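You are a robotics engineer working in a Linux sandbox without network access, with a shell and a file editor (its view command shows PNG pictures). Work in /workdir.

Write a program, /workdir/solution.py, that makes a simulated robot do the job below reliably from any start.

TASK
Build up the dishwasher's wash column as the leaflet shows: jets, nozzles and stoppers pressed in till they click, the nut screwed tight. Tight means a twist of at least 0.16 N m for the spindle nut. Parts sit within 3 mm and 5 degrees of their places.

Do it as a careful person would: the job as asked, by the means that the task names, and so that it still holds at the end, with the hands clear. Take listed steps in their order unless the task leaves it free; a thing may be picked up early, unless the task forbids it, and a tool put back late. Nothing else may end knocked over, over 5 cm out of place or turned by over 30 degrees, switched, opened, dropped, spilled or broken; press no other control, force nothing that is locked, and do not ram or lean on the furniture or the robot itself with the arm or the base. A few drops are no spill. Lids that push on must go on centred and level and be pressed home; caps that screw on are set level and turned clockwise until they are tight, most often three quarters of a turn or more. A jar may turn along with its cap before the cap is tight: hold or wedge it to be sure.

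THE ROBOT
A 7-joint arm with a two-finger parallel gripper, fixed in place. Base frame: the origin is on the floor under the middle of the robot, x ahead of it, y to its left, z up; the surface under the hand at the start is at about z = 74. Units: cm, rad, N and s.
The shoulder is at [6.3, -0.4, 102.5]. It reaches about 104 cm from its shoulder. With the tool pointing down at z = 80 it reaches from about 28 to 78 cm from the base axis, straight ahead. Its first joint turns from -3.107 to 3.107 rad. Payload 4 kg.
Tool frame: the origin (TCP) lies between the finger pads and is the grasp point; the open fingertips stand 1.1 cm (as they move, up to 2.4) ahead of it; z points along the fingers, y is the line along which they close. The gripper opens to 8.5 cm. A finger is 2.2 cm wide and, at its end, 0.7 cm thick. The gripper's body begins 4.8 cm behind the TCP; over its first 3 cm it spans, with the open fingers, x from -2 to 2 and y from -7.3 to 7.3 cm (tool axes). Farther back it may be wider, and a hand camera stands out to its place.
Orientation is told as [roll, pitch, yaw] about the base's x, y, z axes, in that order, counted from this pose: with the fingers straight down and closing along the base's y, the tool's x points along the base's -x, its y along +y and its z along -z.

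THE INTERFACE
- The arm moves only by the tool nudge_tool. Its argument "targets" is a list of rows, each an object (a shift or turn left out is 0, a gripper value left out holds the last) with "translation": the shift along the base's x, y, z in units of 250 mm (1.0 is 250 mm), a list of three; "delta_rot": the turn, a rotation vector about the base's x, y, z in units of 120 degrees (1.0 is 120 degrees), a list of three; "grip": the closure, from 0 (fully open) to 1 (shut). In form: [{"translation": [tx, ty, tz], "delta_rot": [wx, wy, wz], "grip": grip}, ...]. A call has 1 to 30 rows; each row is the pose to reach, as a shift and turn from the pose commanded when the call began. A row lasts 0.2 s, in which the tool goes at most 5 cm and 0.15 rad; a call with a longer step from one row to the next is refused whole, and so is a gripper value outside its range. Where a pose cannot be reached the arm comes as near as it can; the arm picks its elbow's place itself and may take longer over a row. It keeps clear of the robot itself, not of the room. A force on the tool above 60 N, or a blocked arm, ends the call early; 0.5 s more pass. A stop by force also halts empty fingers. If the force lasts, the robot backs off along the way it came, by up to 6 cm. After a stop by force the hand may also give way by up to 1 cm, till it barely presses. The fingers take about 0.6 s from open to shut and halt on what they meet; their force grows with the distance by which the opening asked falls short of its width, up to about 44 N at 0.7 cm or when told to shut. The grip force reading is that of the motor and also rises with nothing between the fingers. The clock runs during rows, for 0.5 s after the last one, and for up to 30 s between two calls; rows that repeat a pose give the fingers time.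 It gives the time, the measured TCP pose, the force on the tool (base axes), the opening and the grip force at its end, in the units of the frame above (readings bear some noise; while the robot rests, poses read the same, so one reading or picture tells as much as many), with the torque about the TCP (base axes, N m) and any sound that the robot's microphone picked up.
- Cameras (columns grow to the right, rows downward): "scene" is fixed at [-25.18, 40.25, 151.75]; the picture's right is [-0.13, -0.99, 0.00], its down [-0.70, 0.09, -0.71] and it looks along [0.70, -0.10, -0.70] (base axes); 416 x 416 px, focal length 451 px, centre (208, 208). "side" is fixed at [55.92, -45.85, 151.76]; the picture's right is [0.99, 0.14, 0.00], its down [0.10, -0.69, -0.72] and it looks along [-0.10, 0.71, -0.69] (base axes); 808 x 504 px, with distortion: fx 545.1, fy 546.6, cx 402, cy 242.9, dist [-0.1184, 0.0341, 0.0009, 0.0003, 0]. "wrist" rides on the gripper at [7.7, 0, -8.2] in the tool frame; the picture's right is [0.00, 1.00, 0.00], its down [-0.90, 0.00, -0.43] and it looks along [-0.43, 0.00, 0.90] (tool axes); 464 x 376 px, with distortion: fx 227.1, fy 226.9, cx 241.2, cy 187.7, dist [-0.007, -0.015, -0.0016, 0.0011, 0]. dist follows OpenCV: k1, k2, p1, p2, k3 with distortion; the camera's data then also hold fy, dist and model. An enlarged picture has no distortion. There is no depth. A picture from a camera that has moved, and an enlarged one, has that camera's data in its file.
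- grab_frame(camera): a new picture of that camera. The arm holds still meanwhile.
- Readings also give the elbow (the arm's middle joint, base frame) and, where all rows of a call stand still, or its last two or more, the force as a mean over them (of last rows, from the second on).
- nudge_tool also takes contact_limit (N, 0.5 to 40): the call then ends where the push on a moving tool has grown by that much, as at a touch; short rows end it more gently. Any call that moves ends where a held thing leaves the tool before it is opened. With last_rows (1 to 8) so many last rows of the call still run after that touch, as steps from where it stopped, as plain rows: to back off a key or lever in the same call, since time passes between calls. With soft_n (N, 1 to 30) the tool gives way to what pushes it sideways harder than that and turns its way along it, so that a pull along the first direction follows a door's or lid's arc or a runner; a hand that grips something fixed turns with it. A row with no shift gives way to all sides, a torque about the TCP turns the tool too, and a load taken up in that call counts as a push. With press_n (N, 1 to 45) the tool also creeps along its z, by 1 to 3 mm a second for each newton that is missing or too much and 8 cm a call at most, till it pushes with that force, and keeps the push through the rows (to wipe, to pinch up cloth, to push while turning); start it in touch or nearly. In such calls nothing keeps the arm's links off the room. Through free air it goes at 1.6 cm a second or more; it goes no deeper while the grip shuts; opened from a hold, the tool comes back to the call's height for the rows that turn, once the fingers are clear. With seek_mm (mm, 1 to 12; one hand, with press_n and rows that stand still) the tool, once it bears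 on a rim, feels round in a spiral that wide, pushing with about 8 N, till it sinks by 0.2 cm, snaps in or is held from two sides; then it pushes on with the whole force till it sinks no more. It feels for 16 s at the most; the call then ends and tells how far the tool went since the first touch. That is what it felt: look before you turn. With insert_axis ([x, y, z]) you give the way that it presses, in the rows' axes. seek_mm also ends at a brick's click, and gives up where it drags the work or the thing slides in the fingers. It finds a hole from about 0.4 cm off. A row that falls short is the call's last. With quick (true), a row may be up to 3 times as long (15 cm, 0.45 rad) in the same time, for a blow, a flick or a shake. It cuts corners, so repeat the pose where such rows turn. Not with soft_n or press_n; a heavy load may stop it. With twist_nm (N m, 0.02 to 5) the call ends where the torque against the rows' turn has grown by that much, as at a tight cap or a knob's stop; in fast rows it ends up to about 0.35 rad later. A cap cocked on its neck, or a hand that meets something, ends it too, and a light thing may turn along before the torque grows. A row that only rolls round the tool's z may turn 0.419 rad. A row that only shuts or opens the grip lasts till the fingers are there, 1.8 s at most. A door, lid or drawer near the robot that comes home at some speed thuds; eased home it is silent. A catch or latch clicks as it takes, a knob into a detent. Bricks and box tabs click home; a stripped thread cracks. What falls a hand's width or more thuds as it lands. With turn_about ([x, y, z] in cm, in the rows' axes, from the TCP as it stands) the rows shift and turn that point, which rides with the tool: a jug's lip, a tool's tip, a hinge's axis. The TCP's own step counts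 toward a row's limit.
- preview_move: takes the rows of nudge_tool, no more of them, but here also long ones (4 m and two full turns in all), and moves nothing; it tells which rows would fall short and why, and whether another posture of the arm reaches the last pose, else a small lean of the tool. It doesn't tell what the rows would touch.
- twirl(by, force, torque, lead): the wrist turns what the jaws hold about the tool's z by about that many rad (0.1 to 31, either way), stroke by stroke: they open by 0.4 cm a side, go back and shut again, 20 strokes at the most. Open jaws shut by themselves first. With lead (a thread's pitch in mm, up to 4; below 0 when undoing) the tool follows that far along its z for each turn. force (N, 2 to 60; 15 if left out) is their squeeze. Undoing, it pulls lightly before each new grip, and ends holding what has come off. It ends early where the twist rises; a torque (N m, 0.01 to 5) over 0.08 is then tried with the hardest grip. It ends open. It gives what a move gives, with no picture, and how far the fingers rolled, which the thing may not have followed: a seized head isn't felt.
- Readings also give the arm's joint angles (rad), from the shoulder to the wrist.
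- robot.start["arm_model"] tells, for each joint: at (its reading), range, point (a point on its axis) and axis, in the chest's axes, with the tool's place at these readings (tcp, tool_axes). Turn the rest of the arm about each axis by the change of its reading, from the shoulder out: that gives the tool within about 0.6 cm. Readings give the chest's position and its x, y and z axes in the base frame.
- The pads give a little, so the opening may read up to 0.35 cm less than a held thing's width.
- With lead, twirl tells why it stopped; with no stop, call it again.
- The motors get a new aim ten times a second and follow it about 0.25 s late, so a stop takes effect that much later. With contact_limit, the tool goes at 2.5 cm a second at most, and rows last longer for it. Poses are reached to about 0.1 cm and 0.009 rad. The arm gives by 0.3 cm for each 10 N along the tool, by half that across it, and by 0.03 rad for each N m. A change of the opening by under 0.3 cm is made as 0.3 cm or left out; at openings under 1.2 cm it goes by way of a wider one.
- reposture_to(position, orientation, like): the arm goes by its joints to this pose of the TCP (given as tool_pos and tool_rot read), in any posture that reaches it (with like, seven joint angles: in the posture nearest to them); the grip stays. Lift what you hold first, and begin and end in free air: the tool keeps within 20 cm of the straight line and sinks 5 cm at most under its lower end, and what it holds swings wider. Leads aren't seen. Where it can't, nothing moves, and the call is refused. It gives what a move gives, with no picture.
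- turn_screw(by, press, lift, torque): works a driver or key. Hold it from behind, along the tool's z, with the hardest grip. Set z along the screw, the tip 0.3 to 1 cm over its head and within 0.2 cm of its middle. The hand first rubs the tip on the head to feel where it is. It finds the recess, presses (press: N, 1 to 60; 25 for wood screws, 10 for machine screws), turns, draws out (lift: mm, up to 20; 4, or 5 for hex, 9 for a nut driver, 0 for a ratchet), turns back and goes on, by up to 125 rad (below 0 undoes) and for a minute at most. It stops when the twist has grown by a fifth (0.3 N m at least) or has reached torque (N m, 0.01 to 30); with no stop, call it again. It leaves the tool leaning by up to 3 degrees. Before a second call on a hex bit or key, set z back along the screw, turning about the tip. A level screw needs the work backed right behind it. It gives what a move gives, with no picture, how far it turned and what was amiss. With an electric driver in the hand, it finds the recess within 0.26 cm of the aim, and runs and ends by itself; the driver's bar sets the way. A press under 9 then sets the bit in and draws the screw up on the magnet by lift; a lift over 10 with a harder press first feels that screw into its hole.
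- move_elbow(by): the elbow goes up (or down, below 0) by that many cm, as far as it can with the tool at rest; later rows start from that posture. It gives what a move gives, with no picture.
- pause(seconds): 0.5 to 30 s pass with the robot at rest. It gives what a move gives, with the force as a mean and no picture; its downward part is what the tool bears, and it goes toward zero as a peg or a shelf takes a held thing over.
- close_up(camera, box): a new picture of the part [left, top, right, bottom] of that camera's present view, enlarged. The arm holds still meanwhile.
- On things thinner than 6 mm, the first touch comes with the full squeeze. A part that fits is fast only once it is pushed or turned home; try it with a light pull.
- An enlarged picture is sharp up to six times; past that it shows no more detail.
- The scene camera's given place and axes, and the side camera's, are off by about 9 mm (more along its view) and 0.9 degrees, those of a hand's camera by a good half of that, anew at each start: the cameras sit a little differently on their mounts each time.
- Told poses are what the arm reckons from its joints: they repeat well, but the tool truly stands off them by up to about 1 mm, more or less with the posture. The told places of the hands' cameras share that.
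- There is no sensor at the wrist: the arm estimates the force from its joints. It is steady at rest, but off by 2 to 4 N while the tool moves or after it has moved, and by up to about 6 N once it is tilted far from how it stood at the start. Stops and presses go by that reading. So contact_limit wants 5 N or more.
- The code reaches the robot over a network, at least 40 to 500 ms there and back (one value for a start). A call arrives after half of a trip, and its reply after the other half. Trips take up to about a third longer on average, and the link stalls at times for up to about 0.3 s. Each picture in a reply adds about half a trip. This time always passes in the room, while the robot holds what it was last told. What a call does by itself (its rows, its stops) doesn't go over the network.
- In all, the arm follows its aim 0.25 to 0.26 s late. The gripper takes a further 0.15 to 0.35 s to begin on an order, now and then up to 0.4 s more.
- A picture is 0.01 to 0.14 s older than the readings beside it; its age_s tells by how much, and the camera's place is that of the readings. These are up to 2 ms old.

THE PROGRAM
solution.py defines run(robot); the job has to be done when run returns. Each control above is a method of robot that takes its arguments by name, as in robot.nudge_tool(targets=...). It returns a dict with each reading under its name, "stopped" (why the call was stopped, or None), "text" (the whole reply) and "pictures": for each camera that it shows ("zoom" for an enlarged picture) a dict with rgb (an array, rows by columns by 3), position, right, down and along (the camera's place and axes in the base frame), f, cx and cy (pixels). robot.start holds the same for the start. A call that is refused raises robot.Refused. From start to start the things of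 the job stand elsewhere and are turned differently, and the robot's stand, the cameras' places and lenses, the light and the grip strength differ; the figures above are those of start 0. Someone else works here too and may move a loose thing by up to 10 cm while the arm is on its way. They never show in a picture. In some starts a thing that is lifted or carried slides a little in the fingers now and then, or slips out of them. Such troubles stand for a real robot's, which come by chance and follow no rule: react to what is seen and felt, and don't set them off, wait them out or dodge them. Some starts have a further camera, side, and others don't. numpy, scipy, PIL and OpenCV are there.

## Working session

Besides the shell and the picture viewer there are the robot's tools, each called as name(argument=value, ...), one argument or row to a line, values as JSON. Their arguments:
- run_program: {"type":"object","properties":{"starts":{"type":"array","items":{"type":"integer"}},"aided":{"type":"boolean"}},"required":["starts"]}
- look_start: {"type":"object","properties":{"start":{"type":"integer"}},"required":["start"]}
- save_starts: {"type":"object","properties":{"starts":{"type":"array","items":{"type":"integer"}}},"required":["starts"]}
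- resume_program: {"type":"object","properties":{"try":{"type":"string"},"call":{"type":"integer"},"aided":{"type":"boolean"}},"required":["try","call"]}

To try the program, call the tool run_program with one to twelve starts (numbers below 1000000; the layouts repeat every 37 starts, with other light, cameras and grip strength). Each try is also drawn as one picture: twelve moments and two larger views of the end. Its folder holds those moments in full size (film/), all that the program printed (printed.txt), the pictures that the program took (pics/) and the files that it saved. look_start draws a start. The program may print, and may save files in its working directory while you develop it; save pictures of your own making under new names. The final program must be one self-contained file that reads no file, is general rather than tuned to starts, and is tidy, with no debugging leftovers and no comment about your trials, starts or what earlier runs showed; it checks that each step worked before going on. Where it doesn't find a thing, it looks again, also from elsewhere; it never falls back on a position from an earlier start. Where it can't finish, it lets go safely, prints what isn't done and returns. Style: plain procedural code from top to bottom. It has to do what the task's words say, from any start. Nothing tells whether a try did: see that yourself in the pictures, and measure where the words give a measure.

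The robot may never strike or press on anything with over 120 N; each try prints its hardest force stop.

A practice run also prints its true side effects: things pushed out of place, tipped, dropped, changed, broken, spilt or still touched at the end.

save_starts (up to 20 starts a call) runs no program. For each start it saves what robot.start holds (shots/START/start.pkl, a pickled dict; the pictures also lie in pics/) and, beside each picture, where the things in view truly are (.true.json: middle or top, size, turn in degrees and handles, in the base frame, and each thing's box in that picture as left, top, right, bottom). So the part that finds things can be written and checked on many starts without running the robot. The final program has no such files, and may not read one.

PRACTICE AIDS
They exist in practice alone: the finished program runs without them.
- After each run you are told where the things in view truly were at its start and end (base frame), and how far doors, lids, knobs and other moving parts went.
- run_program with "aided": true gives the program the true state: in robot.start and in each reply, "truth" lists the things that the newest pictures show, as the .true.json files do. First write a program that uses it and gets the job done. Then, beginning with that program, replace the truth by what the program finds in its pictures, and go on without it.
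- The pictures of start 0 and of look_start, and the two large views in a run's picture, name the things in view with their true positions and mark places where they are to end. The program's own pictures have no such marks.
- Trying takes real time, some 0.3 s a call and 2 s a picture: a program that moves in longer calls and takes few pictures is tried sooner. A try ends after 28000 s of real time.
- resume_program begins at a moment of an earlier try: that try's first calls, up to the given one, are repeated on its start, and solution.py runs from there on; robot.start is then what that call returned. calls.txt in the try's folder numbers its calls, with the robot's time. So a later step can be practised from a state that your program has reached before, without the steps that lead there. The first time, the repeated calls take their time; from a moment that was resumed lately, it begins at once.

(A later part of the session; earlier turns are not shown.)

```bash
cd /workdir/dev; cat f_look.py h_find.py i_survey.py
```

```text
# ---------------------------------------------------------------- telling how a part lies

def colour_mask(rgb, kind):
    """How much each pixel has of a part's colour, from 0 to 1."""
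    r, g, b = np.moveaxis(rgb.astype(np.float32), -1, 0)
    share = {'jet': lambda: (b - np.maximum(r, 0.75 * g + 0.25 * r)) / (b + 20) - 0.22,
             'stopper': lambda: (r - g - 1.5 * np.abs(g - b)) / (r + 20) - 0.27,
             'bung': lambda: (g - np.maximum(r, 1.15 * b)) / (g + 20) - 0.14,
             'nozzle': lambda: (np.minimum(r, 1.15 * g) - b - np.maximum(r - 1.5 * g, 0)) / (r + 20) - 0.36}['nozzle' if kind == 'bush' else kind]()
    return np.clip(share * 8 + 0.5, 0, 1)


def middle_of(kind):
    return (PROFILE[kind][0][1] + max(z for _, z in PROFILE[kind])) / 2


def centre_of(thing):
    return thing['pos'] + (middle_of(thing['kind']) * thing['rot'][:, 2] if thing['kind'] in PROFILE else 0)


def silhouette_shift(view, kind, pos, rot, reach, stride=4):
    """The shift in the picture that lays a coloured part's silhouette best on its colour, and how well (0 to 1)."""
    if ('colour', kind) not in view:
        mask = cv2.resize(colour_mask(view['smooth'], kind), None, fx=1 / stride, fy=1 / stride, interpolation=cv2.INTER_AREA)
        view['colour', kind] = cv2.copyMakeBorder(mask, *[200] * 4, cv2.BORDER_CONSTANT)
    rims = [(project(view, circle(0, 0, z, r, 16)[:, :3] @ rot.T + pos) + 0.5) / stride - 0.5 for r, z in PROFILE[kind]]
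    low, high = np.floor(np.min(rims, (0, 1))).astype(int) - 6, np.ceil(np.max(rims, (0, 1))).astype(int) + 7
    shape = np.zeros((high - low)[::-1], np.uint8)
    for pair in zip(rims, rims[1:]):
        cv2.fillConvexPoly(shape, cv2.convexHull(np.int32((np.vstack(pair) - low) * 16)), 1, shift=4)
    border, count = cv2.dilate(shape, np.ones((11, 11), np.uint8)) - shape, min(int(reach / stride), 80)
    patch = view['colour', kind][max(low[1] + 200 - count, 0):high[1] + 200 + count, max(low[0] + 200 - count, 0):high[0] + 200 + count]
    if patch.shape != (shape.shape[0] + 2 * count, shape.shape[1] + 2 * count):
        return np.zeros(2), 0.0
    inner, outer = (cv2.matchTemplate(patch, part.astype(np.float32), cv2.TM_CCORR) for part in (shape, border))
    overlap = inner / (shape.sum() + np.maximum(outer, 0))
    y, x = np.unravel_index(overlap.argmax(), overlap.shape)
    return stride * np.array([x - count, y - count]), overlap.max()


def match(view, kind, pos, rot, reach):
    """The shift in the picture, of up to reach cm, at which a thing is best seen, and how well."""
    reach = reach * view['f'] / np.linalg.norm(pos - view['pos'])
    if kind in COLOURED:
        return silhouette_shift(view, kind, pos, rot, reach)
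    edges = seen_edges(view, kind, pos, rot)
    return best_shift(view, placed(edges, pos, rot), reach) if len(edges) > 8 else (np.zeros(2), 0.0)


def identify(views, kind, centre, reach):
    """Tries the ways that a turned part may rest near the centre. Returns the thing and its outline's share.

    The closed end of a cup or a stopper shows only edges that the other end has too, so it needs the better share.
    """
    ways = [UP] + ([] if kind in TWO_SIDED else [-UP]) + [flat(a) for a in np.arange(0, np.pi * (1 if kind in TWO_SIDED else 2), np.pi / 12)]
    slanted = [unit(flat(a) + side * UP) for a in np.arange(0, 2 * np.pi, np.pi / 9) for side in (-2.5, -1, -0.4, 0.4, 1, 2.5)]
    fits = []
    for axes in (ways, slanted):
        trials = []
        for axis in axes:
            pos, rot = centre - middle_of(kind) * axis, frame_along(axis)
            shifts, scores = zip(*[match(view, kind, pos, rot, reach) for view in views])
            trials.append((np.mean(scores), shifts, pos, rot))
        third = sorted(trial[0] for trial in trials)[-3]
        fits += [fit(views, kind, pos, rot, [reach] * 3 + [0.2] * 3, (7, 5, 3, 2, 2), shifts=shifts, slack=0.03)
                 for score, shifts, pos, rot in trials if score >= third or abs(rot[2, 2]) > 0.99]
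        pos, rot, share = max(fits, key=lambda trial: trial[2] + {'cup': 0.05, 'stopper': -0.115}.get(kind, 0) * trial[1][2, 2])
        if share > 0.75:
            break
    return dict(kind=kind, pos=pos, rot=rot), share


# ---------------------------------------------------------------- finding things from above

def free_of_fingers(view):
    """A mask of the part of a picture that the hand leaves free."""
    mask = np.zeros(view['rgb'].shape[:2], np.uint8)
    mask[2:-2, 2:-2] = 1
    pos, rot = view['hand']
    for box in hand_boxes(view['width'])[:FINGER_BOXES] + [[-0.3], [0.3]]:
        corners = np.stack(np.meshgrid(*box.T), -1).reshape(-1, 3)
        cv2.fillConvexPoly(mask, cv2.convexHull(np.int32(np.clip(project(view, corners @ rot.T + pos), -9999, 9999))), 0)
    return mask


def laid_flat(view, image, grid, level):
    """An image of the view laid on the grid at this height."""
    lens = np.array([[view['f'], 0, view['cx'] - 0.5], [0, view['f'], view['cy'] - 0.5], [0, 0, 1]])
    plane = np.c_[np.eye(3, 2) * grid['cell'], np.r_[grid['corner'], level] - view['pos']]
    return cv2.warpPerspective(image, lens @ view['rot'].T @ plane, grid['size'], flags=cv2.INTER_LINEAR | cv2.WARP_INVERSE_MAP)


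def fused(views, grid, level, picture, finish=lambda image: image):
    """The mean over the views of what picture makes of each, laid on the grid."""
    total, count = 0.0, 0.0
    for view in views:
        seen = cv2.erode(laid_flat(view, free_of_fingers(view), grid, level), np.ones((5, 5), np.uint8)).astype(np.float32)
        if seen.any():
            total = total + np.atleast_3d(finish(laid_flat(view, picture(view), grid, level))) * seen[..., None]
            count = count + seen
    return np.zeros(grid['size'] + (2,), np.float32) + total / np.atleast_3d(count + 0.2).astype(np.float32)


def edge_directions(image):
    """Where an image has edges, as the cosine and sine of twice their direction."""
    dx, dy = (cv2.Sobel(image, cv2.CV_32F, *order) / 8 for order in ((1, 0), (0, 1)))
    xx, yy, xy = (cv2.transform(product, np.ones((1, 3))) for product in (dx * dx, dy * dy, dx * dy))
    return np.dstack([(xx - yy) / (xx + yy + 25), 2 * xy / (xx + yy + 25)])


def peaks(score, grid, level, least, spacing):
    """The places of a map's highest values, best first, each with its cell."""
    size = 2 * int(spacing / grid['cell']) + 1
    rows, columns = np.nonzero((score >= cv2.dilate(score, np.ones((size, size), np.uint8))) & (score > least))
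    return [(np.r_[grid['corner'] + grid['cell'] * np.array([x, y]), level], (y, x))
            for _, y, x in sorted(zip(-score[rows, columns], rows, columns))]


def spot(views, grid, edges, level, yaws=(0.0,), least=0.25, spacing=1.5):
    """Where a flat outline shows at this height. Returns (score, place, yaw) for each find, best first."""
    def soft(view):
        return cv2.GaussianBlur(view['smooth'], (0, 0), 0.4 * grid['cell'] * view['f'] / (view['pos'][2] - level))

    directions = cv2.split(fused(views, grid, level, soft, edge_directions))
    best, best_yaw = np.full(grid['size'], -1, np.float32), np.zeros(grid['size'])
    half = int(np.hypot(*edges[:, :2].T).max() / grid['cell']) + 2
    for yaw in yaws:
        x, y, _, along_x, along_y, _ = placed(edges, 0, turned(yaw * UP)).T
        kernels = np.zeros((2, 2 * half + 1, 2 * half + 1), np.float32)
        for kernel, values in zip(kernels, (along_y ** 2 - along_x ** 2, -2 * along_x * along_y)):
            np.add.at(kernel, tuple(np.round(np.array([y, x]) / grid['cell']).astype(int) + half), values / len(edges))
        score = sum(cv2.filter2D(part, -1, kernel, borderType=cv2.BORDER_CONSTANT) for part, kernel in zip(directions, kernels))
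        best_yaw[score > best] = yaw
        best = np.maximum(best, score)
    return [(best[cell], place, best_yaw[cell]) for place, cell in peaks(best, grid, level, least, spacing)]


def stereo_points(views):
    """The points in space on which the first view agrees with the others."""
    def local_mean(image):
        return cv2.blur(image, (7, 7))

    first, greys = views[0], [cv2.GaussianBlur(view['rgb'].astype(np.float32).mean(-1), (0, 0), 0.8) for view in views]
    lenses = [np.array([[view['f'], 0, view['cx'] - 0.5], [0, view['f'], view['cy'] - 0.5], [0, 0, 1]]) for view in views]
    mean = local_mean(greys[0])
    spread = local_mean(greys[0] ** 2) - mean ** 2
    nearness = np.linspace(1 / 110, 1 / 14, 80)
    likeness = np.zeros((len(nearness), *mean.shape), np.float32)
    for layer, near in zip(likeness, nearness):
        for view, grey, lens in zip(views[1:], greys[1:], lenses[1:]):
            plane = view['rot'].T @ (first['rot'] + near * np.outer(first['pos'] - view['pos'], UP))
            other = cv2.warpPerspective(grey, lens @ plane @ np.linalg.inv(lenses[0]), mean.shape[::-1], flags=cv2.INTER_LINEAR | cv2.WARP_INVERSE_MAP)
            other_mean = local_mean(other)
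            layer += (local_mean(other * greys[0]) - mean * other_mean) / np.sqrt((spread + 1) * (local_mean(other ** 2) - other_mean ** 2 + 1)) / 2
    best = likeness.argmax(0)
    rows, columns = np.nonzero((likeness.max(0) > 0.85) & (best > 0) & (best < len(nearness) - 1) & (free_of_fingers(first) > 0))
    curves, best = likeness[:, rows, columns], best[rows, columns]
    before, peak, after = (curves[best + k, np.arange(len(best))] for k in (-1, 0, 1))
    sure = peak - np.where(np.abs(np.arange(len(nearness))[:, None] - best) > 3, curves, -1).max(0) > 0.12
    depth = 1 / np.interp(best + 0.5 * (before - after) / (before - 2 * peak + after - 1e-6), np.arange(len(nearness)), nearness)
    rays = sight_lines(first, np.stack([columns, rows], 1))
    return (first['pos'] + rays * (depth / (rays @ first['rot'][:, 2]))[:, None])[sure]


# ---------------------------------------------------------------- surveying the table

def put_camera(eye, heading, lean):
    rot = attitude(heading, lean)
    travel(eye - rot @ CAMERA, rot, FULL_WIDTH)


def straighten_arm():
    """Takes the hand high over the table, and the arm into the posture with the elbow up."""
    move(np.r_[state['pos'][:2], max(state['pos'][2], state['table'] + 36)])
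    angle = azimuth(state['pos'])
    pos, heading = polar(50, angle, state['table'] + 38), angle + np.sign(state['reply']['joint angles'][6]) * np.pi / 2
    try:
        act('reposture_to', position=pos.tolist(), orientation=[0.0, 0.0, float(wrap(heading + np.pi))], like=posture(pos, attitude(heading)).tolist())
    except Setback:
        act('move_elbow', by=20)


def survey(middle, spread, radius=58.0):
    """Pictures of the table from an arc high over it."""
    angles, side = middle + np.linspace(spread, -spread, round(spread / 0.13) + 1), np.copysign(1, state['reply']['joint angles'][6])
    views = []
    for angle in angles if azimuth(state['pos']) > middle else angles[::-1]:
        put_camera(polar(radius, angle, state['table'] + 45), angle + side * np.pi / 2, 0.25)
        views += [picture_of(polar(reach, angle + side * 3.3 / reach, state['table']), 44) for reach in (42, 78)]
    return views


def stereo_views(angle):
    """Three pictures of the far side of the table, taken a little apart."""
    put_camera(polar(56, angle, state['table'] + 45), angle, 0.75)
    pos, rot = state['aim']
    views = []
    for offset in ([0, 0, 0], [0, 3.5, 0], [3.2, 0, 1.5]):
        expect(move(pos + rot @ offset))
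        views.append(picture_of(state['pos'] + state['rot'] @ [-10, 0, 30], np.inf))
    return views


def feel_block(column):
    """The height of the column's block, felt with the fingertips near one of its corners."""
    high, corner = state['aim'][0][2], column['pos'] + column['rot'] @ [7.5, -4.5, 0]
    heading = min(bearing(corner - column['pos']) + np.pi / 4 * np.array([1, 3, 5, 7]), key=lambda a: abs(wrap(a - azimuth(corner))))
    travel(np.r_[corner[:2], high], attitude(heading), 0)
    shift((corner[2] + tip_reach(0) + 3 - high) * UP)
    heights = [column['pos'][2] + 3]
    for _ in range(4):
        shift((column['pos'][2] - 3 + tip_reach(0) - state['pos'][2]) * UP, step=0.15, contact_limit=5)
        heights.append(state['pos'][2] - tip_reach(0))
        shift(0.6 * UP)
        if abs(heights[-1] - heights[-2]) < 0.06:
            break
    shift((high - state['pos'][2]) * UP)
    return heights[-1]


def calibrate(column, views):
    """Finds the error of the hand camera's mount and the column's exact pose. Returns whether that worked."""
    pad_views, column_views = [], [view for view in views if in_picture(view, project(view, column['pos']))]
    for turn in (-2.2, -0.75, 0.75, 2.2):
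        put_camera(column['pos'] + 30 * UP + 4.7 * flat(azimuth(column['pos']) + turn), azimuth(column['pos']) + turn, 0.0)
        column_views.append(picture_of(column['pos'], 30))
        if abs(turn) > 1:
            pad_views += [(picture_of(state['pos'] + state['rot'] @ [0.5, side * 4.55, 1.0], 6), side) for side in (-1, 1)]
    found, share = solve_camera(pad_views, column_views, np.r_[column['pos'][:2], feel_block(column)], bearing(column['rot'][:, 0]))
    if share > 0.5:
        state['camera error'], state['table'] = found[:6], found[8] - BLOCK[2]
        column.update(pos=found[6:9], rot=turned(found[9] * UP))
    return share > 0.5


def map_clutter(points):
    """Notes the height of the large things on the table that are no part of the job."""
    room, table = state['room'], state['table']
    state['clutter'] = np.full(room['size'], table, np.float32)
    known = value_at(room, room_map(state['things'], 1.2), points)
    points = points[(points[:, 2] > table + 1.8) & (known < np.maximum(points[:, 2] - 5, table + 0.1))]
    _, voxels, counts = np.unique(np.floor(points / 1.2), axis=0, return_inverse=True, return_counts=True)
    points = points[counts[voxels.ravel()] >= 8]
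    x, y = np.clip(cells_of(room, points) + 0.5, 0, room['size'][0] - 1).astype(int).T
    heights = state['clutter'].copy()
    np.maximum.at(heights, (y, x), np.where(points[:, 2] > table + 22, table + 34, points[:, 2] + 0.5))
    heights = cv2.morphologyEx(heights, cv2.MORPH_CLOSE, disc(room, 2.0))
    heights = np.minimum(heights, cv2.medianBlur(heights, 5) + 6)
    _, labels, sizes, _ = cv2.connectedComponentsWithStats(np.uint8(heights > table + 1))
    area = sizes[labels, cv2.CC_STAT_AREA] * room['cell'] ** 2
    state['clutter'], state['bulky'] = np.where(area < 30, np.float32(table), heights), np.where(area < 120, np.float32(table), heights)


def find_tray(views, kind):
    """The tray of this kind, or None. The rests for its arm lie on the side away from the column."""
    centre, trials = state['column']['pos'], [(None, None, 0.0)]
    edges = np.vstack([outline(kind, None), rectangle(*TRAY_SIZE, 0)])
    for _, place, yaw in spot(views, window(centre, 64, 0.4), edges, state['table'] + 1.2, np.radians(np.arange(0, 360, 2)), 0.3, 8)[:4]:
        if not any(thing['kind'] in TRAY and apart(thing['pos'], place) < 20 for thing in state['things']):
            yaw += 0 if (place - centre) @ flat(yaw + np.pi / 2) * TRAY[kind]['rests'] > 0 else np.pi
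            trials.append(fit(views, kind, np.r_[place[:2], state['table'] + TRAY_FLOOR], turned(yaw * UP), [0.5, 0.5, 0.01, 1e-4, 1e-4, 0.03], (7, 5, 3, 2)))
    pos, rot, share = max(trials, key=lambda trial: trial[2])
    return dict(kind=kind, pos=pos, rot=rot) if share > 0.4 else None


def candidates(views, kind, fallen=False):
    """Places and yaws at which the survey's pictures may show a thing of this kind, best first."""
    table, centre = state['table'], state['column']['pos']
    if kind in ARM:
        edges = outline(kind, None)
        finds = spot(views, window(centre, 64, 0.3), edges[edges[:, 2] == 0], table + 1.0 + ARM[kind]['depth'], np.radians(np.arange(0, 180, 2)), 0.3, 3)
        return [(place, yaw) for _, place, yaw in finds]
    grid, radius, top = window(centre, 64, 0.2), max(r for r, _ in PROFILE[kind]), max(z for _, z in PROFILE[kind])
    if kind in COLOURED:
        level = table + (3.0 if kind == 'bung' and not fallen else 1.1)
        colour = fused(views, grid, level, lambda view: colour_mask(view['smooth'], kind))[..., 0]
        score = cv2.GaussianBlur(colour, (0, 0), 2) - 1.5 * cv2.blur(colour, (41, 41))
        return [(place, 0.0) for place, _ in peaks(score, grid, level, 0.12, 0.8)]
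    if fallen:
        finds = spot(views, grid, rectangle(top, 2 * radius, 0, 0.1), table + 0.3 + radius, np.radians(np.arange(0, 180, 10)))
        return [(place, yaw) for _, place, yaw in finds]
    finds = spot(views, grid, np.vstack([circle(0, 0, 0, r, int(40 * r)) for r, z in PROFILE[kind] if z == top]), table + 0.3 + top)
    return [(place - top / 2 * UP, 0.0) for _, place, _ in finds]


def explained(kind, place):
    """Whether a known thing stands at the place and could have been taken for one of this kind."""
    if value_at(state['room'], state['bulky'], place) > state['table'] + 5:
        return True
    for thing in state['things']:
        local = (place - thing['pos']) @ thing['rot']
        if thing['kind'] in (*TRAY, 'spindle'):
            alike = False
        elif thing['kind'] in ARM:
            alike = kind not in COLOURED and abs(local[0]) < 16 and abs(local[1]) < 1.3 and (kind not in ARM or not thing.get('mounted'))
        elif thing['kind'] == 'column':
            alike = kind not in COLOURED and local[2] < 0.3 and min(apart(local, well) for well in [(0, 0, 0), (*BUNG_WELL, 0), *[(*xy, 0) for xy in CUP_WELLS]]) < 1.5
        else:
            alike = (kind not in ARM and apart(place, centre_of(thing)) < 0.4 + max(r for r, _ in PROFILE[thing['kind']])
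                     and (kind not in COLOURED or kind == thing['kind'] or (kind, thing['kind']) == ('nozzle', 'bush')))
        if alike:
            return True
    return False


def look_at(point, span, across=None):
    """A close picture of a point, as nearly from above as the arm and the room allow, or well across the view given."""
    heights, sights = room_map(state['things'], 2.0), room_map(state['things'], 0.0)
    now, now_rot = state['aim']
    options = []
    for distance in (max(21, 1.5 * span), max(29, 1.5 * span + 8)):
        for heading in azimuth(point) + np.arange(-6, 7) * 0.4:
            for lean, slant in ((0, 0), (0, -0.55), (0.3, 0), (0.55, 0.05), (0.55, 0.55), (0.85, 0.35), (0.85, 0.85)):
                rot, sight = attitude(heading, lean), attitude(heading, slant)[:, 2]
                pos = point - distance * sight - rot @ CAMERA
                if strain(pos, rot) > 0.8 or headroom(state['room'], heights, np.vstack(underside(FULL_WIDTH, lean)) @ rot.T + pos) < 2:
                    continue
                angle = slant if across is None else np.arccos(np.clip(sight @ unit(point - across['pos']), -1, 1)) - 0.6
                hidden = headroom(state['room'], sights, point - np.outer(np.arange(4, distance, 0.4), sight)) < 0
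                turn = abs(wrap(heading - azimuth(pos)) - wrap(heading_of(now_rot) - azimuth(now))) + abs(lean - lean_of(now_rot))
                options.append((4 * abs(angle) + abs(slant) + 2 * hidden + strain(pos, rot) + 0.2 * turn + 0.05 * distance, pos, rot))
    if not options:
        return None
    travel(*min(options, key=lambda option: option[0])[1:], None if state['held'] else FULL_WIDTH)
    return picture_of(point, span)


def gap_under(part):
    """How far a part seems to float over the table, tray, column or arm under it."""
    grid = window(part['pos'], 5, 0.05)
    under = cv2.erode(height_map(grid, [thing for thing in state['things'] if thing['kind'] not in PROFILE]), disc(grid, 0.2))
    gaps = [headroom(grid, under, placed(circle(0, 0, z, r), part['pos'], part['rot'])[:, :3]) for r, z in PROFILE[part['kind']] if r > 0]
    return min([gap for gap in gaps if gap > -0.35], default=np.inf)


def rested(part):
    """The part, set down on what lies under it. Pictures tell its height less well than that does."""
    gap = gap_under(part)
    return dict(part, pos=part['pos'] - (gap if gap < 0.45 else 0) * UP)


def right_shade(part, view):
    """Whether a part is as light or dark as it should be; that tells the rings, the bush and the nut apart."""
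    if part['kind'] not in TWO_SIDED:
        return True
    radius, height = np.mean(PROFILE[part['kind']], 0)
    core = placed(circle(0, 0, height, radius), part['pos'], part['rot'])[:, :3]
    colour = np.median(sample(view['smooth'], project(view, core)[None])[0], 0)
    light, brass = colour[0] / np.percentile(view['smooth'][..., 0], 60), colour_mask(colour, 'bush') > 0.3
    return {'bush': brass, 'ring': light > 0.95 and not brass, 'nut': light < 1.05 and not brass}[part['kind']]


def examine(kind, place, yaw, views):
    """The thing of this kind at the place, seen closely, or None if there is none."""
    pos, rot = place, turned(yaw * UP)
    close = [look_at(place, 20 if kind in ARM else 9)]
    close += [look_at(place, 20 if kind in ARM else 9, close[0])] if close[0] else []
    close = [view for view in close if view]
    if not close:
        return None
    if kind in ARM:
        trials = [fit(close + views, kind, pos, rot @ turned([0, pitch, 0]), [0.5, 0.5, 0.5, 0.02, 0.05, 0.05], (9, 7, 5, 3, 2)) for pitch in (-0.08, 0, 0.08)]
        pos, rot, share = max(trials, key=lambda trial: trial[2])
        return dict(kind=kind, pos=pos, rot=rot) if share > 0.3 else None
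    part, share = identify(close, kind, place, 1.8)
    if kind in TWO_SIDED and part['rot'][2, 2] < 0:
        part.update(pos=part['pos'] + 2 * middle_of(kind) * part['rot'][:, 2], rot=part['rot'] * [1, -1, -1])
    if share < (0.5 if gap_under(part) < 0.45 else 0.7) or explained(kind, centre_of(part)) or not right_shade(part, close[0]):
        return None
    return rested(part)


def missing(kind):
    return COUNT[kind] - sum(thing['kind'] == kind for thing in state['things'])


def find_in(views, kind, fallen=False, tries=3):
    """Adds what is missing of a kind to the known things, as far as the survey's pictures lead to it."""
    for place, yaw in candidates(views, kind, fallen) if missing(kind) else []:
        if missing(kind) and tries and not explained(kind, place):
            thing = examine(kind, place, yaw, views)
            state['things'] += [thing] if thing else []
            tries -= not thing
```

```bash
cd /workdir/dev; cat b_geom.py c_pic.py m_run.py; cat lib.py z_exp.py
```

```text
# ---------------------------------------------------------------- geometry

def wrap(angle):
    return (angle + np.pi) % (2 * np.pi) - np.pi


def unit(vector):
    return vector / np.linalg.norm(vector, axis=-1, keepdims=True)


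def flat(angle):
    return np.array([np.cos(angle), np.sin(angle), 0.0])


def bearing(vector):
    return np.arctan2(vector[1], vector[0])


def apart(first, second):
    """The distance between points as seen from above."""
    return np.linalg.norm(np.subtract(first, second)[..., :2], axis=-1)


def turned(vector):
    return Rotation.from_rotvec(vector).as_matrix()


def turn_between(first, second):
    return Rotation.from_matrix(second @ first.T).as_rotvec()


def frame_along(axis):
    """A rotation whose z is the given axis."""
    side = unit(np.cross([1, 0, 0] if abs(axis[2]) > 0.7 else UP, axis))
    return np.stack([side, np.cross(axis, side), axis], 1)


def circle(x, y, z, radius, count=32):
    """Edge samples, each a point and its tangent."""
    a = (np.arange(count) + 0.5) * 2 * np.pi / count
    return np.stack([x + radius * np.cos(a), y + radius * np.sin(a), z + 0 * a, -np.sin(a), np.cos(a), 0 * a], 1)


def segment(start, end, spacing):
    start, run = np.array(start, float), np.subtract(end, start)
    count = max(2, int(np.linalg.norm(run) / spacing))
    return np.hstack([start + np.outer((np.arange(count) + 0.5) / count, run), np.tile(unit(run), (count, 1))])


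def rectangle(length, width, z, spacing=0.5, x=0.0, y=0.0):
    corners = [(x + a * length / 2, y + b * width / 2, z) for a, b in ((-1, -1), (1, -1), (1, 1), (-1, 1))]
    return np.vstack([segment(corners[i - 1], corners[i], spacing) for i in range(4)])


def placed(edges, pos, rot):
    return np.hstack([edges[:, :3] @ rot.T + pos, edges[:, 3:] @ rot.T])


def inside_part(kind, points):
    """Which points, in a turned part's own frame, lie in its material."""
    if ('section', kind) not in state:
        section = np.zeros((400, 150), np.uint8)
        cv2.fillPoly(section, [np.int32(np.round(np.array(PROFILE[kind]) * 50 + [0, 150]))], 1)
        state['section', kind] = cv2.erode(section, np.ones((3, 3), np.uint8)) > 0
    r = np.clip(np.hypot(points[..., 0], points[..., 1]) * 50 + 0.5, 0, 149).astype(int)
    return state['section', kind][np.clip(points[..., 2] * 50 + 150.5, 0, 399).astype(int), r]


def outline(kind, eye):
    """The edges of a thing that show from the point eye, both in the thing's own frame."""
    if kind == 'column':
        return np.vstack([rectangle(*BLOCK[:2], 0), circle(*BUNG_WELL, 0, BUNG_WELL_RADIUS, 24),
                          circle(0, 0, BOSS_HEIGHT, 1.7, 24), circle(0, 0, SPINDLE_HEIGHT, 0.5, 16)]
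                         + [circle(x, y, 0, CUP_WELL_RADIUS, 40) for x, y in CUP_WELLS])
    if kind in TRAY:
        tray = TRAY[kind]
        return np.vstack([rectangle(tray['rack'][1], 2.4, 1.0, x=tray['rack'][0])] + [circle(x, 0, 1.0, r, 12) for x, r in tray['holes']]
                         + [rectangle(0.8, 4.4, 0.8, x=x, y=tray['rests']) for x in (-11, 11)])
    if kind in ARM:
        arm = ARM[kind]
        radius, height = arm['hub']
        rim = rectangle(arm['length'], arm['width'], 0, 0.3)
        return np.vstack([rim[np.abs(rim[:, 0]) > radius + 0.5], circle(0, 0, height, radius), circle(0, 0, height, 0.67, 20)]
                         + [circle(side * x, 0, 0, r, 20) for x, r in arm['holes'] for side in (-1, 1)])
    profile = PROFILE[kind]
    steep = eye[2] > 1.2 * np.hypot(eye[0], eye[1])
    edges = [circle(0, 0, z, r, int(16 + 20 * r)) for (r, z), (_, below) in zip(profile, np.roll(profile, 1, 0))
             if r > 0 and (not 0 < z - below < 0.2 or z < 0 and steep)]
    for (r0, z0), (r1, z1) in zip(profile, profile[1:]):
        if z1 - z0 > 0.25:
            cosine = (r0 + (r1 - r0) * (eye[2] - z0) / (z1 - z0)) / max(np.hypot(eye[0], eye[1]), 1e-6)
            for side in (-1, 1) if abs(cosine) < 1 else ():
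                way = flat(bearing(eye) + side * np.arccos(cosine))
                edges.append(segment(r0 * way + z0 * UP, r1 * way + z1 * UP, 0.1))
    edges = np.vstack(edges)
    sight = edges[:, None, :3] + (0.08 + 5.2 * np.linspace(0, 1, 60)[:, None] ** 1.4) * unit(eye - edges[:, :3])[:, None]
    return edges[~inside_part(kind, sight).any(1)]


# ---------------------------------------------------------------- pictures

def told_pose(picture):
    left, _, right = np.linalg.svd(np.stack([picture['right'], picture['down'], picture['along']], 1))
    return np.array(picture['position'], float), left @ right


def corrected(view, error):
    """The view with its camera's told place put right by the error of its mount."""
    pos, rot = view['told']
    return dict(view, pos=pos + rot @ error[:3], rot=rot @ turned(error[3:]))


def project(view, points):
    local = (np.asarray(points, float) - view['pos']) @ view['rot']
    depth = np.maximum(local[..., 2], 1e-3)
    return np.stack([view['cx'] - 0.5 + view['f'] * local[..., 0] / depth,
                     view['cy'] - 0.5 + view['f'] * local[..., 1] / depth], -1)


def sight_lines(view, pixels):
    x, y = np.moveaxis((np.asarray(pixels, float) + 0.5 - [view['cx'], view['cy']]) / view['f'], -1, 0)
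    return unit(np.stack([x, y, np.ones_like(x)], -1) @ view['rot'].T)


def on_level(view, pixels, z):
    rays = sight_lines(view, pixels)
    return view['pos'] + rays * ((z - view['pos'][2]) / rays[..., 2])[..., None]


def in_picture(view, pixels, margin=0):
    height, width = view['rgb'].shape[:2]
    return np.all((pixels >= margin) & (pixels <= [width - 1 - margin, height - 1 - margin]), -1)


def sample(image, pixels):
    pixels = np.clip(pixels, -9, 9999).astype(np.float32)
    return cv2.remap(image, pixels[..., 0], pixels[..., 1], cv2.INTER_LINEAR)


def pixels_and_normals(view, edges):
    pixels = project(view, edges[:, :3])
    along = unit(project(view, edges[:, :3] + 0.01 * edges[:, 3:]) - pixels + 1e-9)
    return pixels, along[:, ::-1] * [1, -1]


def snap(view, edges, reach, shift=0):
    """For each edge sample: the picture's nearest clear edge, its normal and a weight."""
    pixels, normals = pixels_and_normals(view, edges)
    pixels = pixels + shift
    steps = np.arange(-int(reach) - 3, int(reach) + 4)
    strip = sum(sample(view['smooth'], pixels[:, None] + steps[:, None] * normals[:, None] + aside * (normals[:, ::-1] * [-1, 1])[:, None])
                for aside in (-1.5, 0, 1.5)) / 3
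    slope = np.linalg.norm(strip[:, 2:] - strip[:, :-2], axis=-1) / 2
    middle, steps = slope[:, 1:-1], steps[2:-2]
    merit = np.sqrt(middle) * (middle >= slope[:, :-2]) * (middle > slope[:, 2:]) * np.exp(-0.5 * (steps / reach) ** 2)
    best, rows = merit.argmax(1), np.arange(len(edges))
    before, peak, after = (slope[rows, best + k] for k in range(3))
    offset = steps[best] + np.clip(0.5 * (before - after) / np.minimum(before - 2 * peak + after, -1e-6), -0.5, 0.5)
    weight = np.clip((peak - 1.0) / 3, 0, 1) * (merit.max(1) > 0) * in_picture(view, pixels, reach + 4)
    return pixels + offset[:, None] * normals, normals, weight


def best_shift(view, edges, reach, stride=2):
    """The shift in the picture that lays the edge samples best on its edges, and how well (0 to 1)."""
    if ('grain', stride) not in view:
        soft = cv2.GaussianBlur(view['smooth'], (0, 0), 0.5 * stride)
        dx, dy = (cv2.Sobel(soft, cv2.CV_32F, *order)[::stride, ::stride] / 8 for order in ((1, 0), (0, 1)))
        scale = (dx * dx + dy * dy).sum(-1) + 4
        view['grain', stride] = np.dstack([(dx * dx - dy * dy).sum(-1) / scale, 2 * (dx * dy).sum(-1) / scale])
    pixels, normals = pixels_and_normals(view, edges)
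    count = int(reach / stride)
    cells = np.round(pixels / stride).astype(int)
    grain = cv2.copyMakeBorder(view['grain', stride], *[2 * count] * 4, cv2.BORDER_CONSTANT)
    total = np.zeros((2 * count + 1, 2 * count + 1), np.float32)
    for (x, y), (nx, ny) in zip(cells + count, normals):
        patch = grain[y:y + 2 * count + 1, x:x + 2 * count + 1]
        if min(x, y) >= 0 and patch.shape[:2] == total.shape:
            total += patch[..., 0] * np.float32(nx * nx - ny * ny) + patch[..., 1] * np.float32(2 * nx * ny)
    y, x = np.unravel_index(total.argmax(), total.shape)
    return stride * np.array([x - count, y - count]), total.max() / len(edges)


def behind_fingers(view, points):
    """Which points the fingers hide in a picture of the hand's camera."""
    pos, rot = view['hand']
    eye, local = (view['pos'] - pos) @ rot, (points - pos) @ rot
    hidden = np.zeros(len(points), bool)
    for low, high in hand_boxes(view['width'], 0.3)[:FINGER_BOXES]:
        near, far = np.sort([(low - 0.04 - eye) / (local - eye + 1e-9), (high + 0.04 - eye) / (local - eye + 1e-9)], 0)
        hidden |= near.max(1) < np.minimum(far.min(1), 1)
    return hidden


def seen_edges(view, kind, pos, rot, hidden=None):
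    """The edge samples of a thing that show in the view, in the thing's own frame."""
    edges = outline(kind, (view['pos'] - pos) @ rot)
    points = edges[:, :3] @ rot.T + pos
    keep = ~behind_fingers(view, points) & in_picture(view, project(view, points), 6)
    return edges[keep if hidden is None else keep & ~hidden(view, edges[:, :3])]


def fit(views, kind, pos, rot, play, reaches=(5, 3, 2, 2), axes=np.eye(3), shifts=None, hidden=None, slack=1e-4):
    """Lays a thing's outline on the edges in the views.

    play tells how far it may be from the given pose, in shifts along and turns about the axes, and
    slack how far each camera may be off. Returns the pose and the share of the outline that the pictures bear out.
    """
    stiffness = 1 / np.r_[play, [slack] * 2 * len(views)] ** 2
    change, start_pos, start_rot, share = np.zeros(len(stiffness)), pos, rot, 0.0

    def aside(number):
        return views[number]['rot'][:, :2] @ change[6 + 2 * number:8 + 2 * number]

    for index, reach in enumerate(reaches):
        marks = []
        for number, view in enumerate(views):
            edges = seen_edges(view, kind, pos, rot, hidden)
            if len(edges) > 4:
                shift = shifts[number] if shifts and index == 0 else 0
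                marks.append((number, edges[:, :3], *snap(view, placed(edges, pos + aside(number), rot), reach, shift)))
        if not marks:
            return pos, rot, 0.0
        for tolerance in (20 * reach if shifts and index == 0 else reach, reach / 2, reach / 3):
            rows, errors = [], []
            for number, points, found, normals, _ in marks:
                view, lever = views[number], points @ rot.T
                pixels = project(view, pos + aside(number) + lever)
                slope = np.stack([((project(view, pos + aside(number) + lever + 0.01 * way) - pixels) * normals).sum(1) * 100 for way in axes.T], 1)
                rows.append(np.hstack([slope, np.cross(lever @ axes, slope), np.kron(np.eye(len(views))[number], slope @ axes.T @ view['rot'][:, :2])]))
                errors.append(((found - pixels) * normals).sum(1))
            rows, errors, clear = np.vstack(rows), np.concatenate(errors), np.concatenate([m[4] for m in marks])
            weights = 0.3 * clear / (1 + (errors / tolerance) ** 2) ** 2
            change += np.linalg.solve(rows.T @ (weights[:, None] * rows) + np.diag(stiffness), rows.T @ (weights * errors) - stiffness * change)
            pos, rot = start_pos + axes @ change[:3], turned(axes @ change[3:6]) @ start_rot
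        share = np.mean(clear * (np.abs(errors) < 1.2))
    return pos, rot, share


# ---------------------------------------------------------------- the job

def get_bearings():
    """Finds the column, calibrates the hand's camera on it, and finds the trays and the parts."""
    scene = act('grab_frame', camera='scene')['pictures']['scene']
    middle = scene['position'] + scene['along'] * (state['table'] - scene['position'][2]) / scene['along'][2]
    note_lens(act('grab_frame', camera='wrist')['pictures']['wrist'])
    if abs(state['reply']['joint angles'][2]) > 0.3:
        straighten_arm()
    move(np.r_[state['pos'][:2], max(state['pos'][2], state['table'] + 36)])
    edges = outline('column', None)
    for radius in (58, 48, 53):
        views = survey(azimuth(middle), 1.04, radius)
        finds = spot(views, window(middle, 44, 0.4), edges[edges[:, 2] == 0], state['table'] + BLOCK[2], np.radians(np.arange(0, 360, 4)), 0.35, 5)
        column = finds and dict(kind='column', pos=finds[0][1], rot=turned(finds[0][2] * UP))
        if column:
            trios = [stereo_views(azimuth(column['pos']) + turn) for turn in (-0.6, 0, 0.6)]
            if calibrate(column, views):
                break
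    else:
        raise Unfinished('the base is not to be found')
    state.update(column=column, things=[column, dict(column, kind='spindle')])
    views = [corrected(view, state['camera error']) for view in views]
    points = np.vstack([stereo_points([corrected(view, state['camera error']) for view in trio]) for trio in trios])
    for kind in TRAY:
        tray = find_tray(views, kind)
        state['things'] += [tray] if tray else []
    map_clutter(points)
    for kind in COUNT:
        find_in(views, kind)
        map_clutter(points)


def persist(step):
    """Does a step, and takes it up anew after a setback."""
    for _ in range(3):
        try:
            return step()
        except Setback as setback:
            trouble = setback
            regain()
    raise Unfinished(str(trouble))


def build():
    persist(get_bearings)
    for kind in LEAFLET:
        mount(kind)
    if not persist(align_arms):
        raise Unfinished('the arms are not in line with the base')


def withdraw():
    """Lays down what the hand holds, and lifts it clear."""
    if state['held']:
        try:
            persist(park)
        except Unfinished:
            shift(-30 * UP, step=0.4, contact_limit=7)
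            let_go()
    move(np.r_[state['pos'][:2], max(state['pos'][2], state['table'] + 25)], contact_limit=15)


def prepare(robot):
    state.update({'robot': robot, 'offsets': [np.zeros(3)], 'camera error': np.zeros(6), 'heard': '', 'table': 74.0,
                  'room': window(SHOULDER, 110, 0.4), 'things': [], 'last seen': [], 'held': None, 'as seen': None})
    state['clutter'] = np.full(state['room']['size'], state['table'] + 20, np.float32)
    take_readings(robot.start)


def run(robot):
    prepare(robot)
    try:
        build()
        print('The wash column is built up.')
    except (Unfinished, Setback) as trouble:
        left = {kind: COUNT[kind] - sum(not part.get('standing') for part in mounted(kind)) for kind in LEAFLET}
        print(f'Not done: {trouble}. Still to be mounted:', ', '.join(f'{count} x {kind}' for kind, count in left.items() if count) or 'nothing')
    withdraw()
import glob
for f in sorted(glob.glob('/workdir/dev/[a-y]_*.py')): exec(compile(open(f).read(),f,'exec'))
from mont import mont, load, sm
from vis0 import truth, grid
np.set_printoptions(precision=3,suppress=True,linewidth=170)
def old_view(d):
    state.update(pos=d['p'],rot=d['R'],width=d['width']); return d
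def draw(v,m,s=2,im=None,col=(255,0,255)):
    if im is None: im=cv2.resize(v['rgb'],None,fx=s,fy=s,interpolation=cv2.INTER_CUBIC)
    for u in project(v,m[:,:3]):
        if np.abs(u).max()<5000: cv2.circle(im,tuple(int(round(x)) for x in ((u+0.5)*s-0.5)*16),14,col,-1,cv2.LINE_AA,4)
    return im


# ---- experiment scaffolding
import pickle, traceback, time
LOG, OUT = [], []
np.set_printoptions(precision=2, suppress=True, linewidth=250)
def say(*a):
    OUT.append('%5.0f %3d ' % (state['reply']['t'], state['calls']) + ' '.join('%.2f' % x if isinstance(x, (float, np.floating)) else str(x) for x in a))
def brief(tag, r=None):
    r = r or state['reply']
    say(tag, 'p', r['tool_pos'], 'F', r['force'], 'w', r['width'], r['grip_force'], 'stop', (r['stopped'] or '')[:50], r.get('heard', ''))
def keep(tag, v):
    d = {k: x for k, x in v.items() if k not in ('smooth', 'rgb') and not isinstance(k, tuple)}
    d.update(tag=tag, p=state['pos'], R=state['rot'], width=state['width'], jpg=cv2.imencode('.jpg', v['rgb'], [1, 95])[1], held=state['held'], n=len(LOG))
    LOG.append(d)
    return v
def snapshot():
    return pickle.loads(pickle.dumps({k: v for k, v in state.items() if not isinstance(k, tuple) and k not in ('robot', 'reply', 'clutter', 'bulky')}))
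def fixed_shot(tag, point, span, cam='scene'):
    aim = state['aim']
    if cam not in state: state[cam] = act('grab_frame', camera=cam)['pictures'][cam]
    c = state[cam]
    q = np.array(point, float) - c['position']
    z = q @ c['along']
    u = np.array([c['cx'] + c['f'] * (q @ c['right']) / z, c['cy'] + c['f'] * (q @ c['down']) / z])
    size = np.array(c['rgb'].shape[1::-1], float)
    half = size / 2 * max(span * c['f'] / z / size[0], 1 / 6)
    u = np.clip(u, half, size - half)
    r = act('close_up', camera=cam, box=np.r_[u - half, u + half].tolist())
    state['aim'] = aim
    return keep(tag, r['pictures']['zoom'])
def wrap_call(name, before=None, after=None):
    f = globals()[name]
    def g(*a, **k):
        old = state['tag0'] = state.get('tag'); state['tag'] = name if name not in ('act', 'picture_of', 'fit', 'travel', 'look_at', 'picture_of_held') else old
        try:
            if before: before(*a, **k)
            r = f(*a, **k)
            if after: after(r, *a, **k)
            return r
        except Setback as e:
            if not hasattr(e, 'told'): e.told = 1; say('!! SETBACK in', name, str(e)[:150], state['pos'], 'w', state['width'], state['reply']['joint angles'], '#%d' % len(LOG))
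            raise
        finally:
            state['tag'] = old
    globals()[name] = g
deg = lambda a: '%.0f' % np.degrees(a)
def _act(r, name, **k):
    state['calls'] += 1
    if state['calls'] > state.get('limit', 9999): state['limit'] = 99999; raise KeyError('too many calls')
    j3 = r.get('joint angles', [0] * 7)[2]
    if name == 'reposture_to' or 'joint angles' in r and (r['joint angles'][5] < 0.3 or abs(r['joint angles'][1]) > 1.85 or abs(j3) > 1.6): say('      joints', name, state.get('tag'), r['joint angles'], r['tool_pos'], 'lean', deg(lean_of(state['rot'])), 'from %.2f' % state.get('j3', 0))
    state['j3'] = j3
    if name == 'twirl': brief('  twirl', r); say('     ', r['text'][r['text'].rfind(']]') + 2:][:40].replace('\n', ' | '))
    elif 'seek_mm' in k: say('   seek', r['text'][r['text'].rfind(']]') + 2:][:200].replace('\n', ' | '), r['tool_pos'])
    elif name == 'nudge_tool' and (r['stopped'] or r.get('heard')) and state['tag'] not in ('touch_down', 'park'): brief('   .%s %s' % (state['tag'], k.get('contact_limit', '')), r)
def _fit(r, views, kind, pos, rot, *a, **k):
    if state['tag'] == 'sight_held': LOG[-1].setdefault('fits', []).append((kind, r[0], r[1])); state['shares'] = state.get('shares', [])[-2:] + [round(float(r[2]), 2)]
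    elif state['tag'] in ('refit_loose', 'sits'):
        say('    fit', state['tag'], kind, 'share', float(r[2]), 'd', r[0] - pos, 'turn', np.degrees(turn_between(rot, r[1])).round(0), '#%d' % (len(LOG) - 1))
        LOG[-1].setdefault('fits', []).append((kind, r[0], r[1]))
    elif 'jpg' in LOG[-1]: LOG[-1]['last'] = (kind, r[0], r[1])
def _arm(r, arm, view, yaws):
    say('    arm', arm['kind'], 'share', float(r[2]), 'd', r[0] - arm['pos'], 'dyaw %.2f' % np.degrees(wrap(bearing(r[1][:, 0]) - bearing(arm['rot'][:, 0]))), 'off %.2f' % np.degrees(wrap(2 * (bearing(r[1][:, 0]) - proper_yaw(arm['kind']))) / 2), '#%d' % (len(LOG) - 1))
    LOG[-1]['fits'] = [(arm['kind'], r[0], r[1])]
def _plan(r, kind):
    g, arm, yaw = r
    if g: say('  plan', kind, 'seat' if g['for_seat'] else 'PARK', centre_of(g['part']), 'tilt', deg(np.arccos(g['part']['rot'][2, 2])), 'lean', deg(lean_of(g['rot'])), deg(lean_of(g['way']['rot'])), 'head', deg(wrap(heading_of(g['rot']) - azimuth(g['pos']))), 'w', g['held']['width'], g['opening'], 'cost', g['cost'], g['way']['cost'], 'short', g['way'].get('short', ''), 'SWING %s' % deg(wrap(yaw - bearing(arm['rot'][:, 0]))) if arm else '')
def _mount(kind):
    state['limit'] = min(state['calls'] + 260, 1500); say('MOUNT', kind); LOG.append(dict(tag='state', kind=kind, call=state['calls'], state=snapshot()))
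def _ident(t, views, kind, centre, reach):
    say('  identify', kind, centre, 'share', float(t[1]), t[0] and centre_of(t[0]), t[0] and t[0]['rot'][:, 2], '#%d' % (len(LOG) - 1))
    LOG[-1]['ask'] = (kind, centre)
    if t[0]: LOG[-1]['fits'] = [(kind, t[0]['pos'], t[0]['rot'])]
def instrument():
    wrap_call('act', after=_act)
    wrap_call('picture_of', after=lambda v, *a: keep(state['tag'], v))
    wrap_call('fit', after=_fit); wrap_call('refit_arm', after=_arm); wrap_call('plan', after=_plan); wrap_call('mount', before=_mount); wrap_call('identify', after=_ident)
    wrap_call('touch_down', after=lambda r, *a: say('   rise', float(r)))
    wrap_call('take', after=lambda r, g: say('   taken w', state['width'], 'held', state['held']['pos'], 'lean', deg(upright_lean(state['held'])), state.get('shares'), '#%d' % (len(LOG) - 1)))
    wrap_call('sight_held', after=lambda r: say('    held d', centre_of(in_fingers(r[0])) - centre_of(state['as seen'] or state['held']), 'y %.2f' % ((r[0]['pos'] - state['pos']) @ state['rot'][:, 1]), deg(upright_lean(in_fingers(r[0])) - upright_lean(state['as seen'] or state['held'])), state['shares'][-2:], '#%d' % (len(LOG) - 1)))
    wrap_call('bear_on', after=lambda r, s, o: say('    bear', float(r), state['pos'], state['reply']['force']))
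    for n in ('feel_in', 'slide_in'): wrap_call(n, before=lambda w: say('  seat', w['seat']['spot'], 'lean', deg(lean_of(w['rot'])), 'head', deg(wrap(heading_of(w['rot']) - azimuth(w['seat']['pos']))), 'short', float(w['short'])),
              after=lambda r, w: say('   fed', 'NO' if r is None else 'h %.2f sag %.2f' % (state['pos'][2] - r[2], sag(w['seat'])), state['heard']))
    wrap_call('press', before=lambda: state.update(p0=state['pos']), after=lambda r: say('   press', r, state['pos'] - state['p0'], state['reply']['force']))
    wrap_call('way_to', after=lambda r, *a: max(strain(*q) for q in r) > 1.05 and say('      PATH strain', float(max(strain(*q) for q in r)), state['tag0']))
    wrap_call('pressing', after=lambda r, p, *a: say('   pressing', p['spot'], 'lean', deg(lean_of(r[1])), 'head', deg(wrap(heading_of(r[1]) - bearing(p['mounted']['rot'] @ p['spot']))), 'load', float(effort(p['pos'] + r[0], r[1]))))
    wrap_call('trim_clutter', before=lambda p: say('  > TRIM'))
    wrap_call('sits', after=lambda r, *a: say('   sits', r))
    wrap_call('push_into_well', after=lambda r, s: say('   pushed', r, state['pos'] - s['pos']))
    wrap_call('tighten', after=lambda r, *a: say('   tight', r))
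    wrap_call('calibrate', after=lambda r, c, v: say('cal', r, state['camera error'], c['pos']))
    for n in ('shove', 'search', 'swing', 'park', 'press_with_fingertips', 'align_arms', 'regain'): wrap_call(n, before=lambda *a, n=n: say('  >', n))
    for n in ('refit_loose', 'sight_hole', 'sight_arms', 'survey', 'stereo_views', 'examine', 'travel', 'put_on_seat'): wrap_call(n)
def begin(robot):
    state['calls'] = 0
    prepare(robot)
def run(robot):
    try:
        begin(robot); instrument()
        experiment(robot)
        say('DONE')
    except Exception as e:
        say('ENDED', repr(e) if isinstance(e, (Unfinished, Setback)) else traceback.format_exc()); print(OUT[-1][-400:])
    try: fixed_shot('end', state['column']['pos'] + 5 * UP, 40)
    except Exception: pass
    LOG.append(dict(tag='state', kind='end', state=snapshot(), clutter=state['clutter']))
    for d in LOG:
        if d['tag'] in ('stereo_views',): d.pop('jpg', None)
    pickle.dump(LOG, open('log.pkl', 'wb'))
    open('out.txt', 'w').write('\n'.join(OUT) + '\n')
def restore(robot, folder, call):
    L = pickle.load(open('/workdir/runs/%s/log.pkl' % folder, 'rb'))
    S = [d for d in L if d['tag'] == 'state']
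    state.update([d for d in S if d.get('call') == call][0]['state']); state['clutter'] = state['bulky'] = S[-1]['clutter']
    LOG.append(dict(tag='none'))
    aim = state['aim']; act('pause', seconds=0.5); state['aim'] = aim
def verbose():
    def after(r, path, width=None, **k):
        say('      go', state['tag'], len(path), path[-1][0], k, '->', r['tool_pos'], r['force'], r['ft_torque'], 'w', r['width'], (r['stopped'] or '')[:200], r.get('heard', ''))
    f = globals()['follow']
    def g(path, width=None, **k):
        r = f(path, width, **k); after(r, path, width, **k); return r
    globals()['follow'] = g
```

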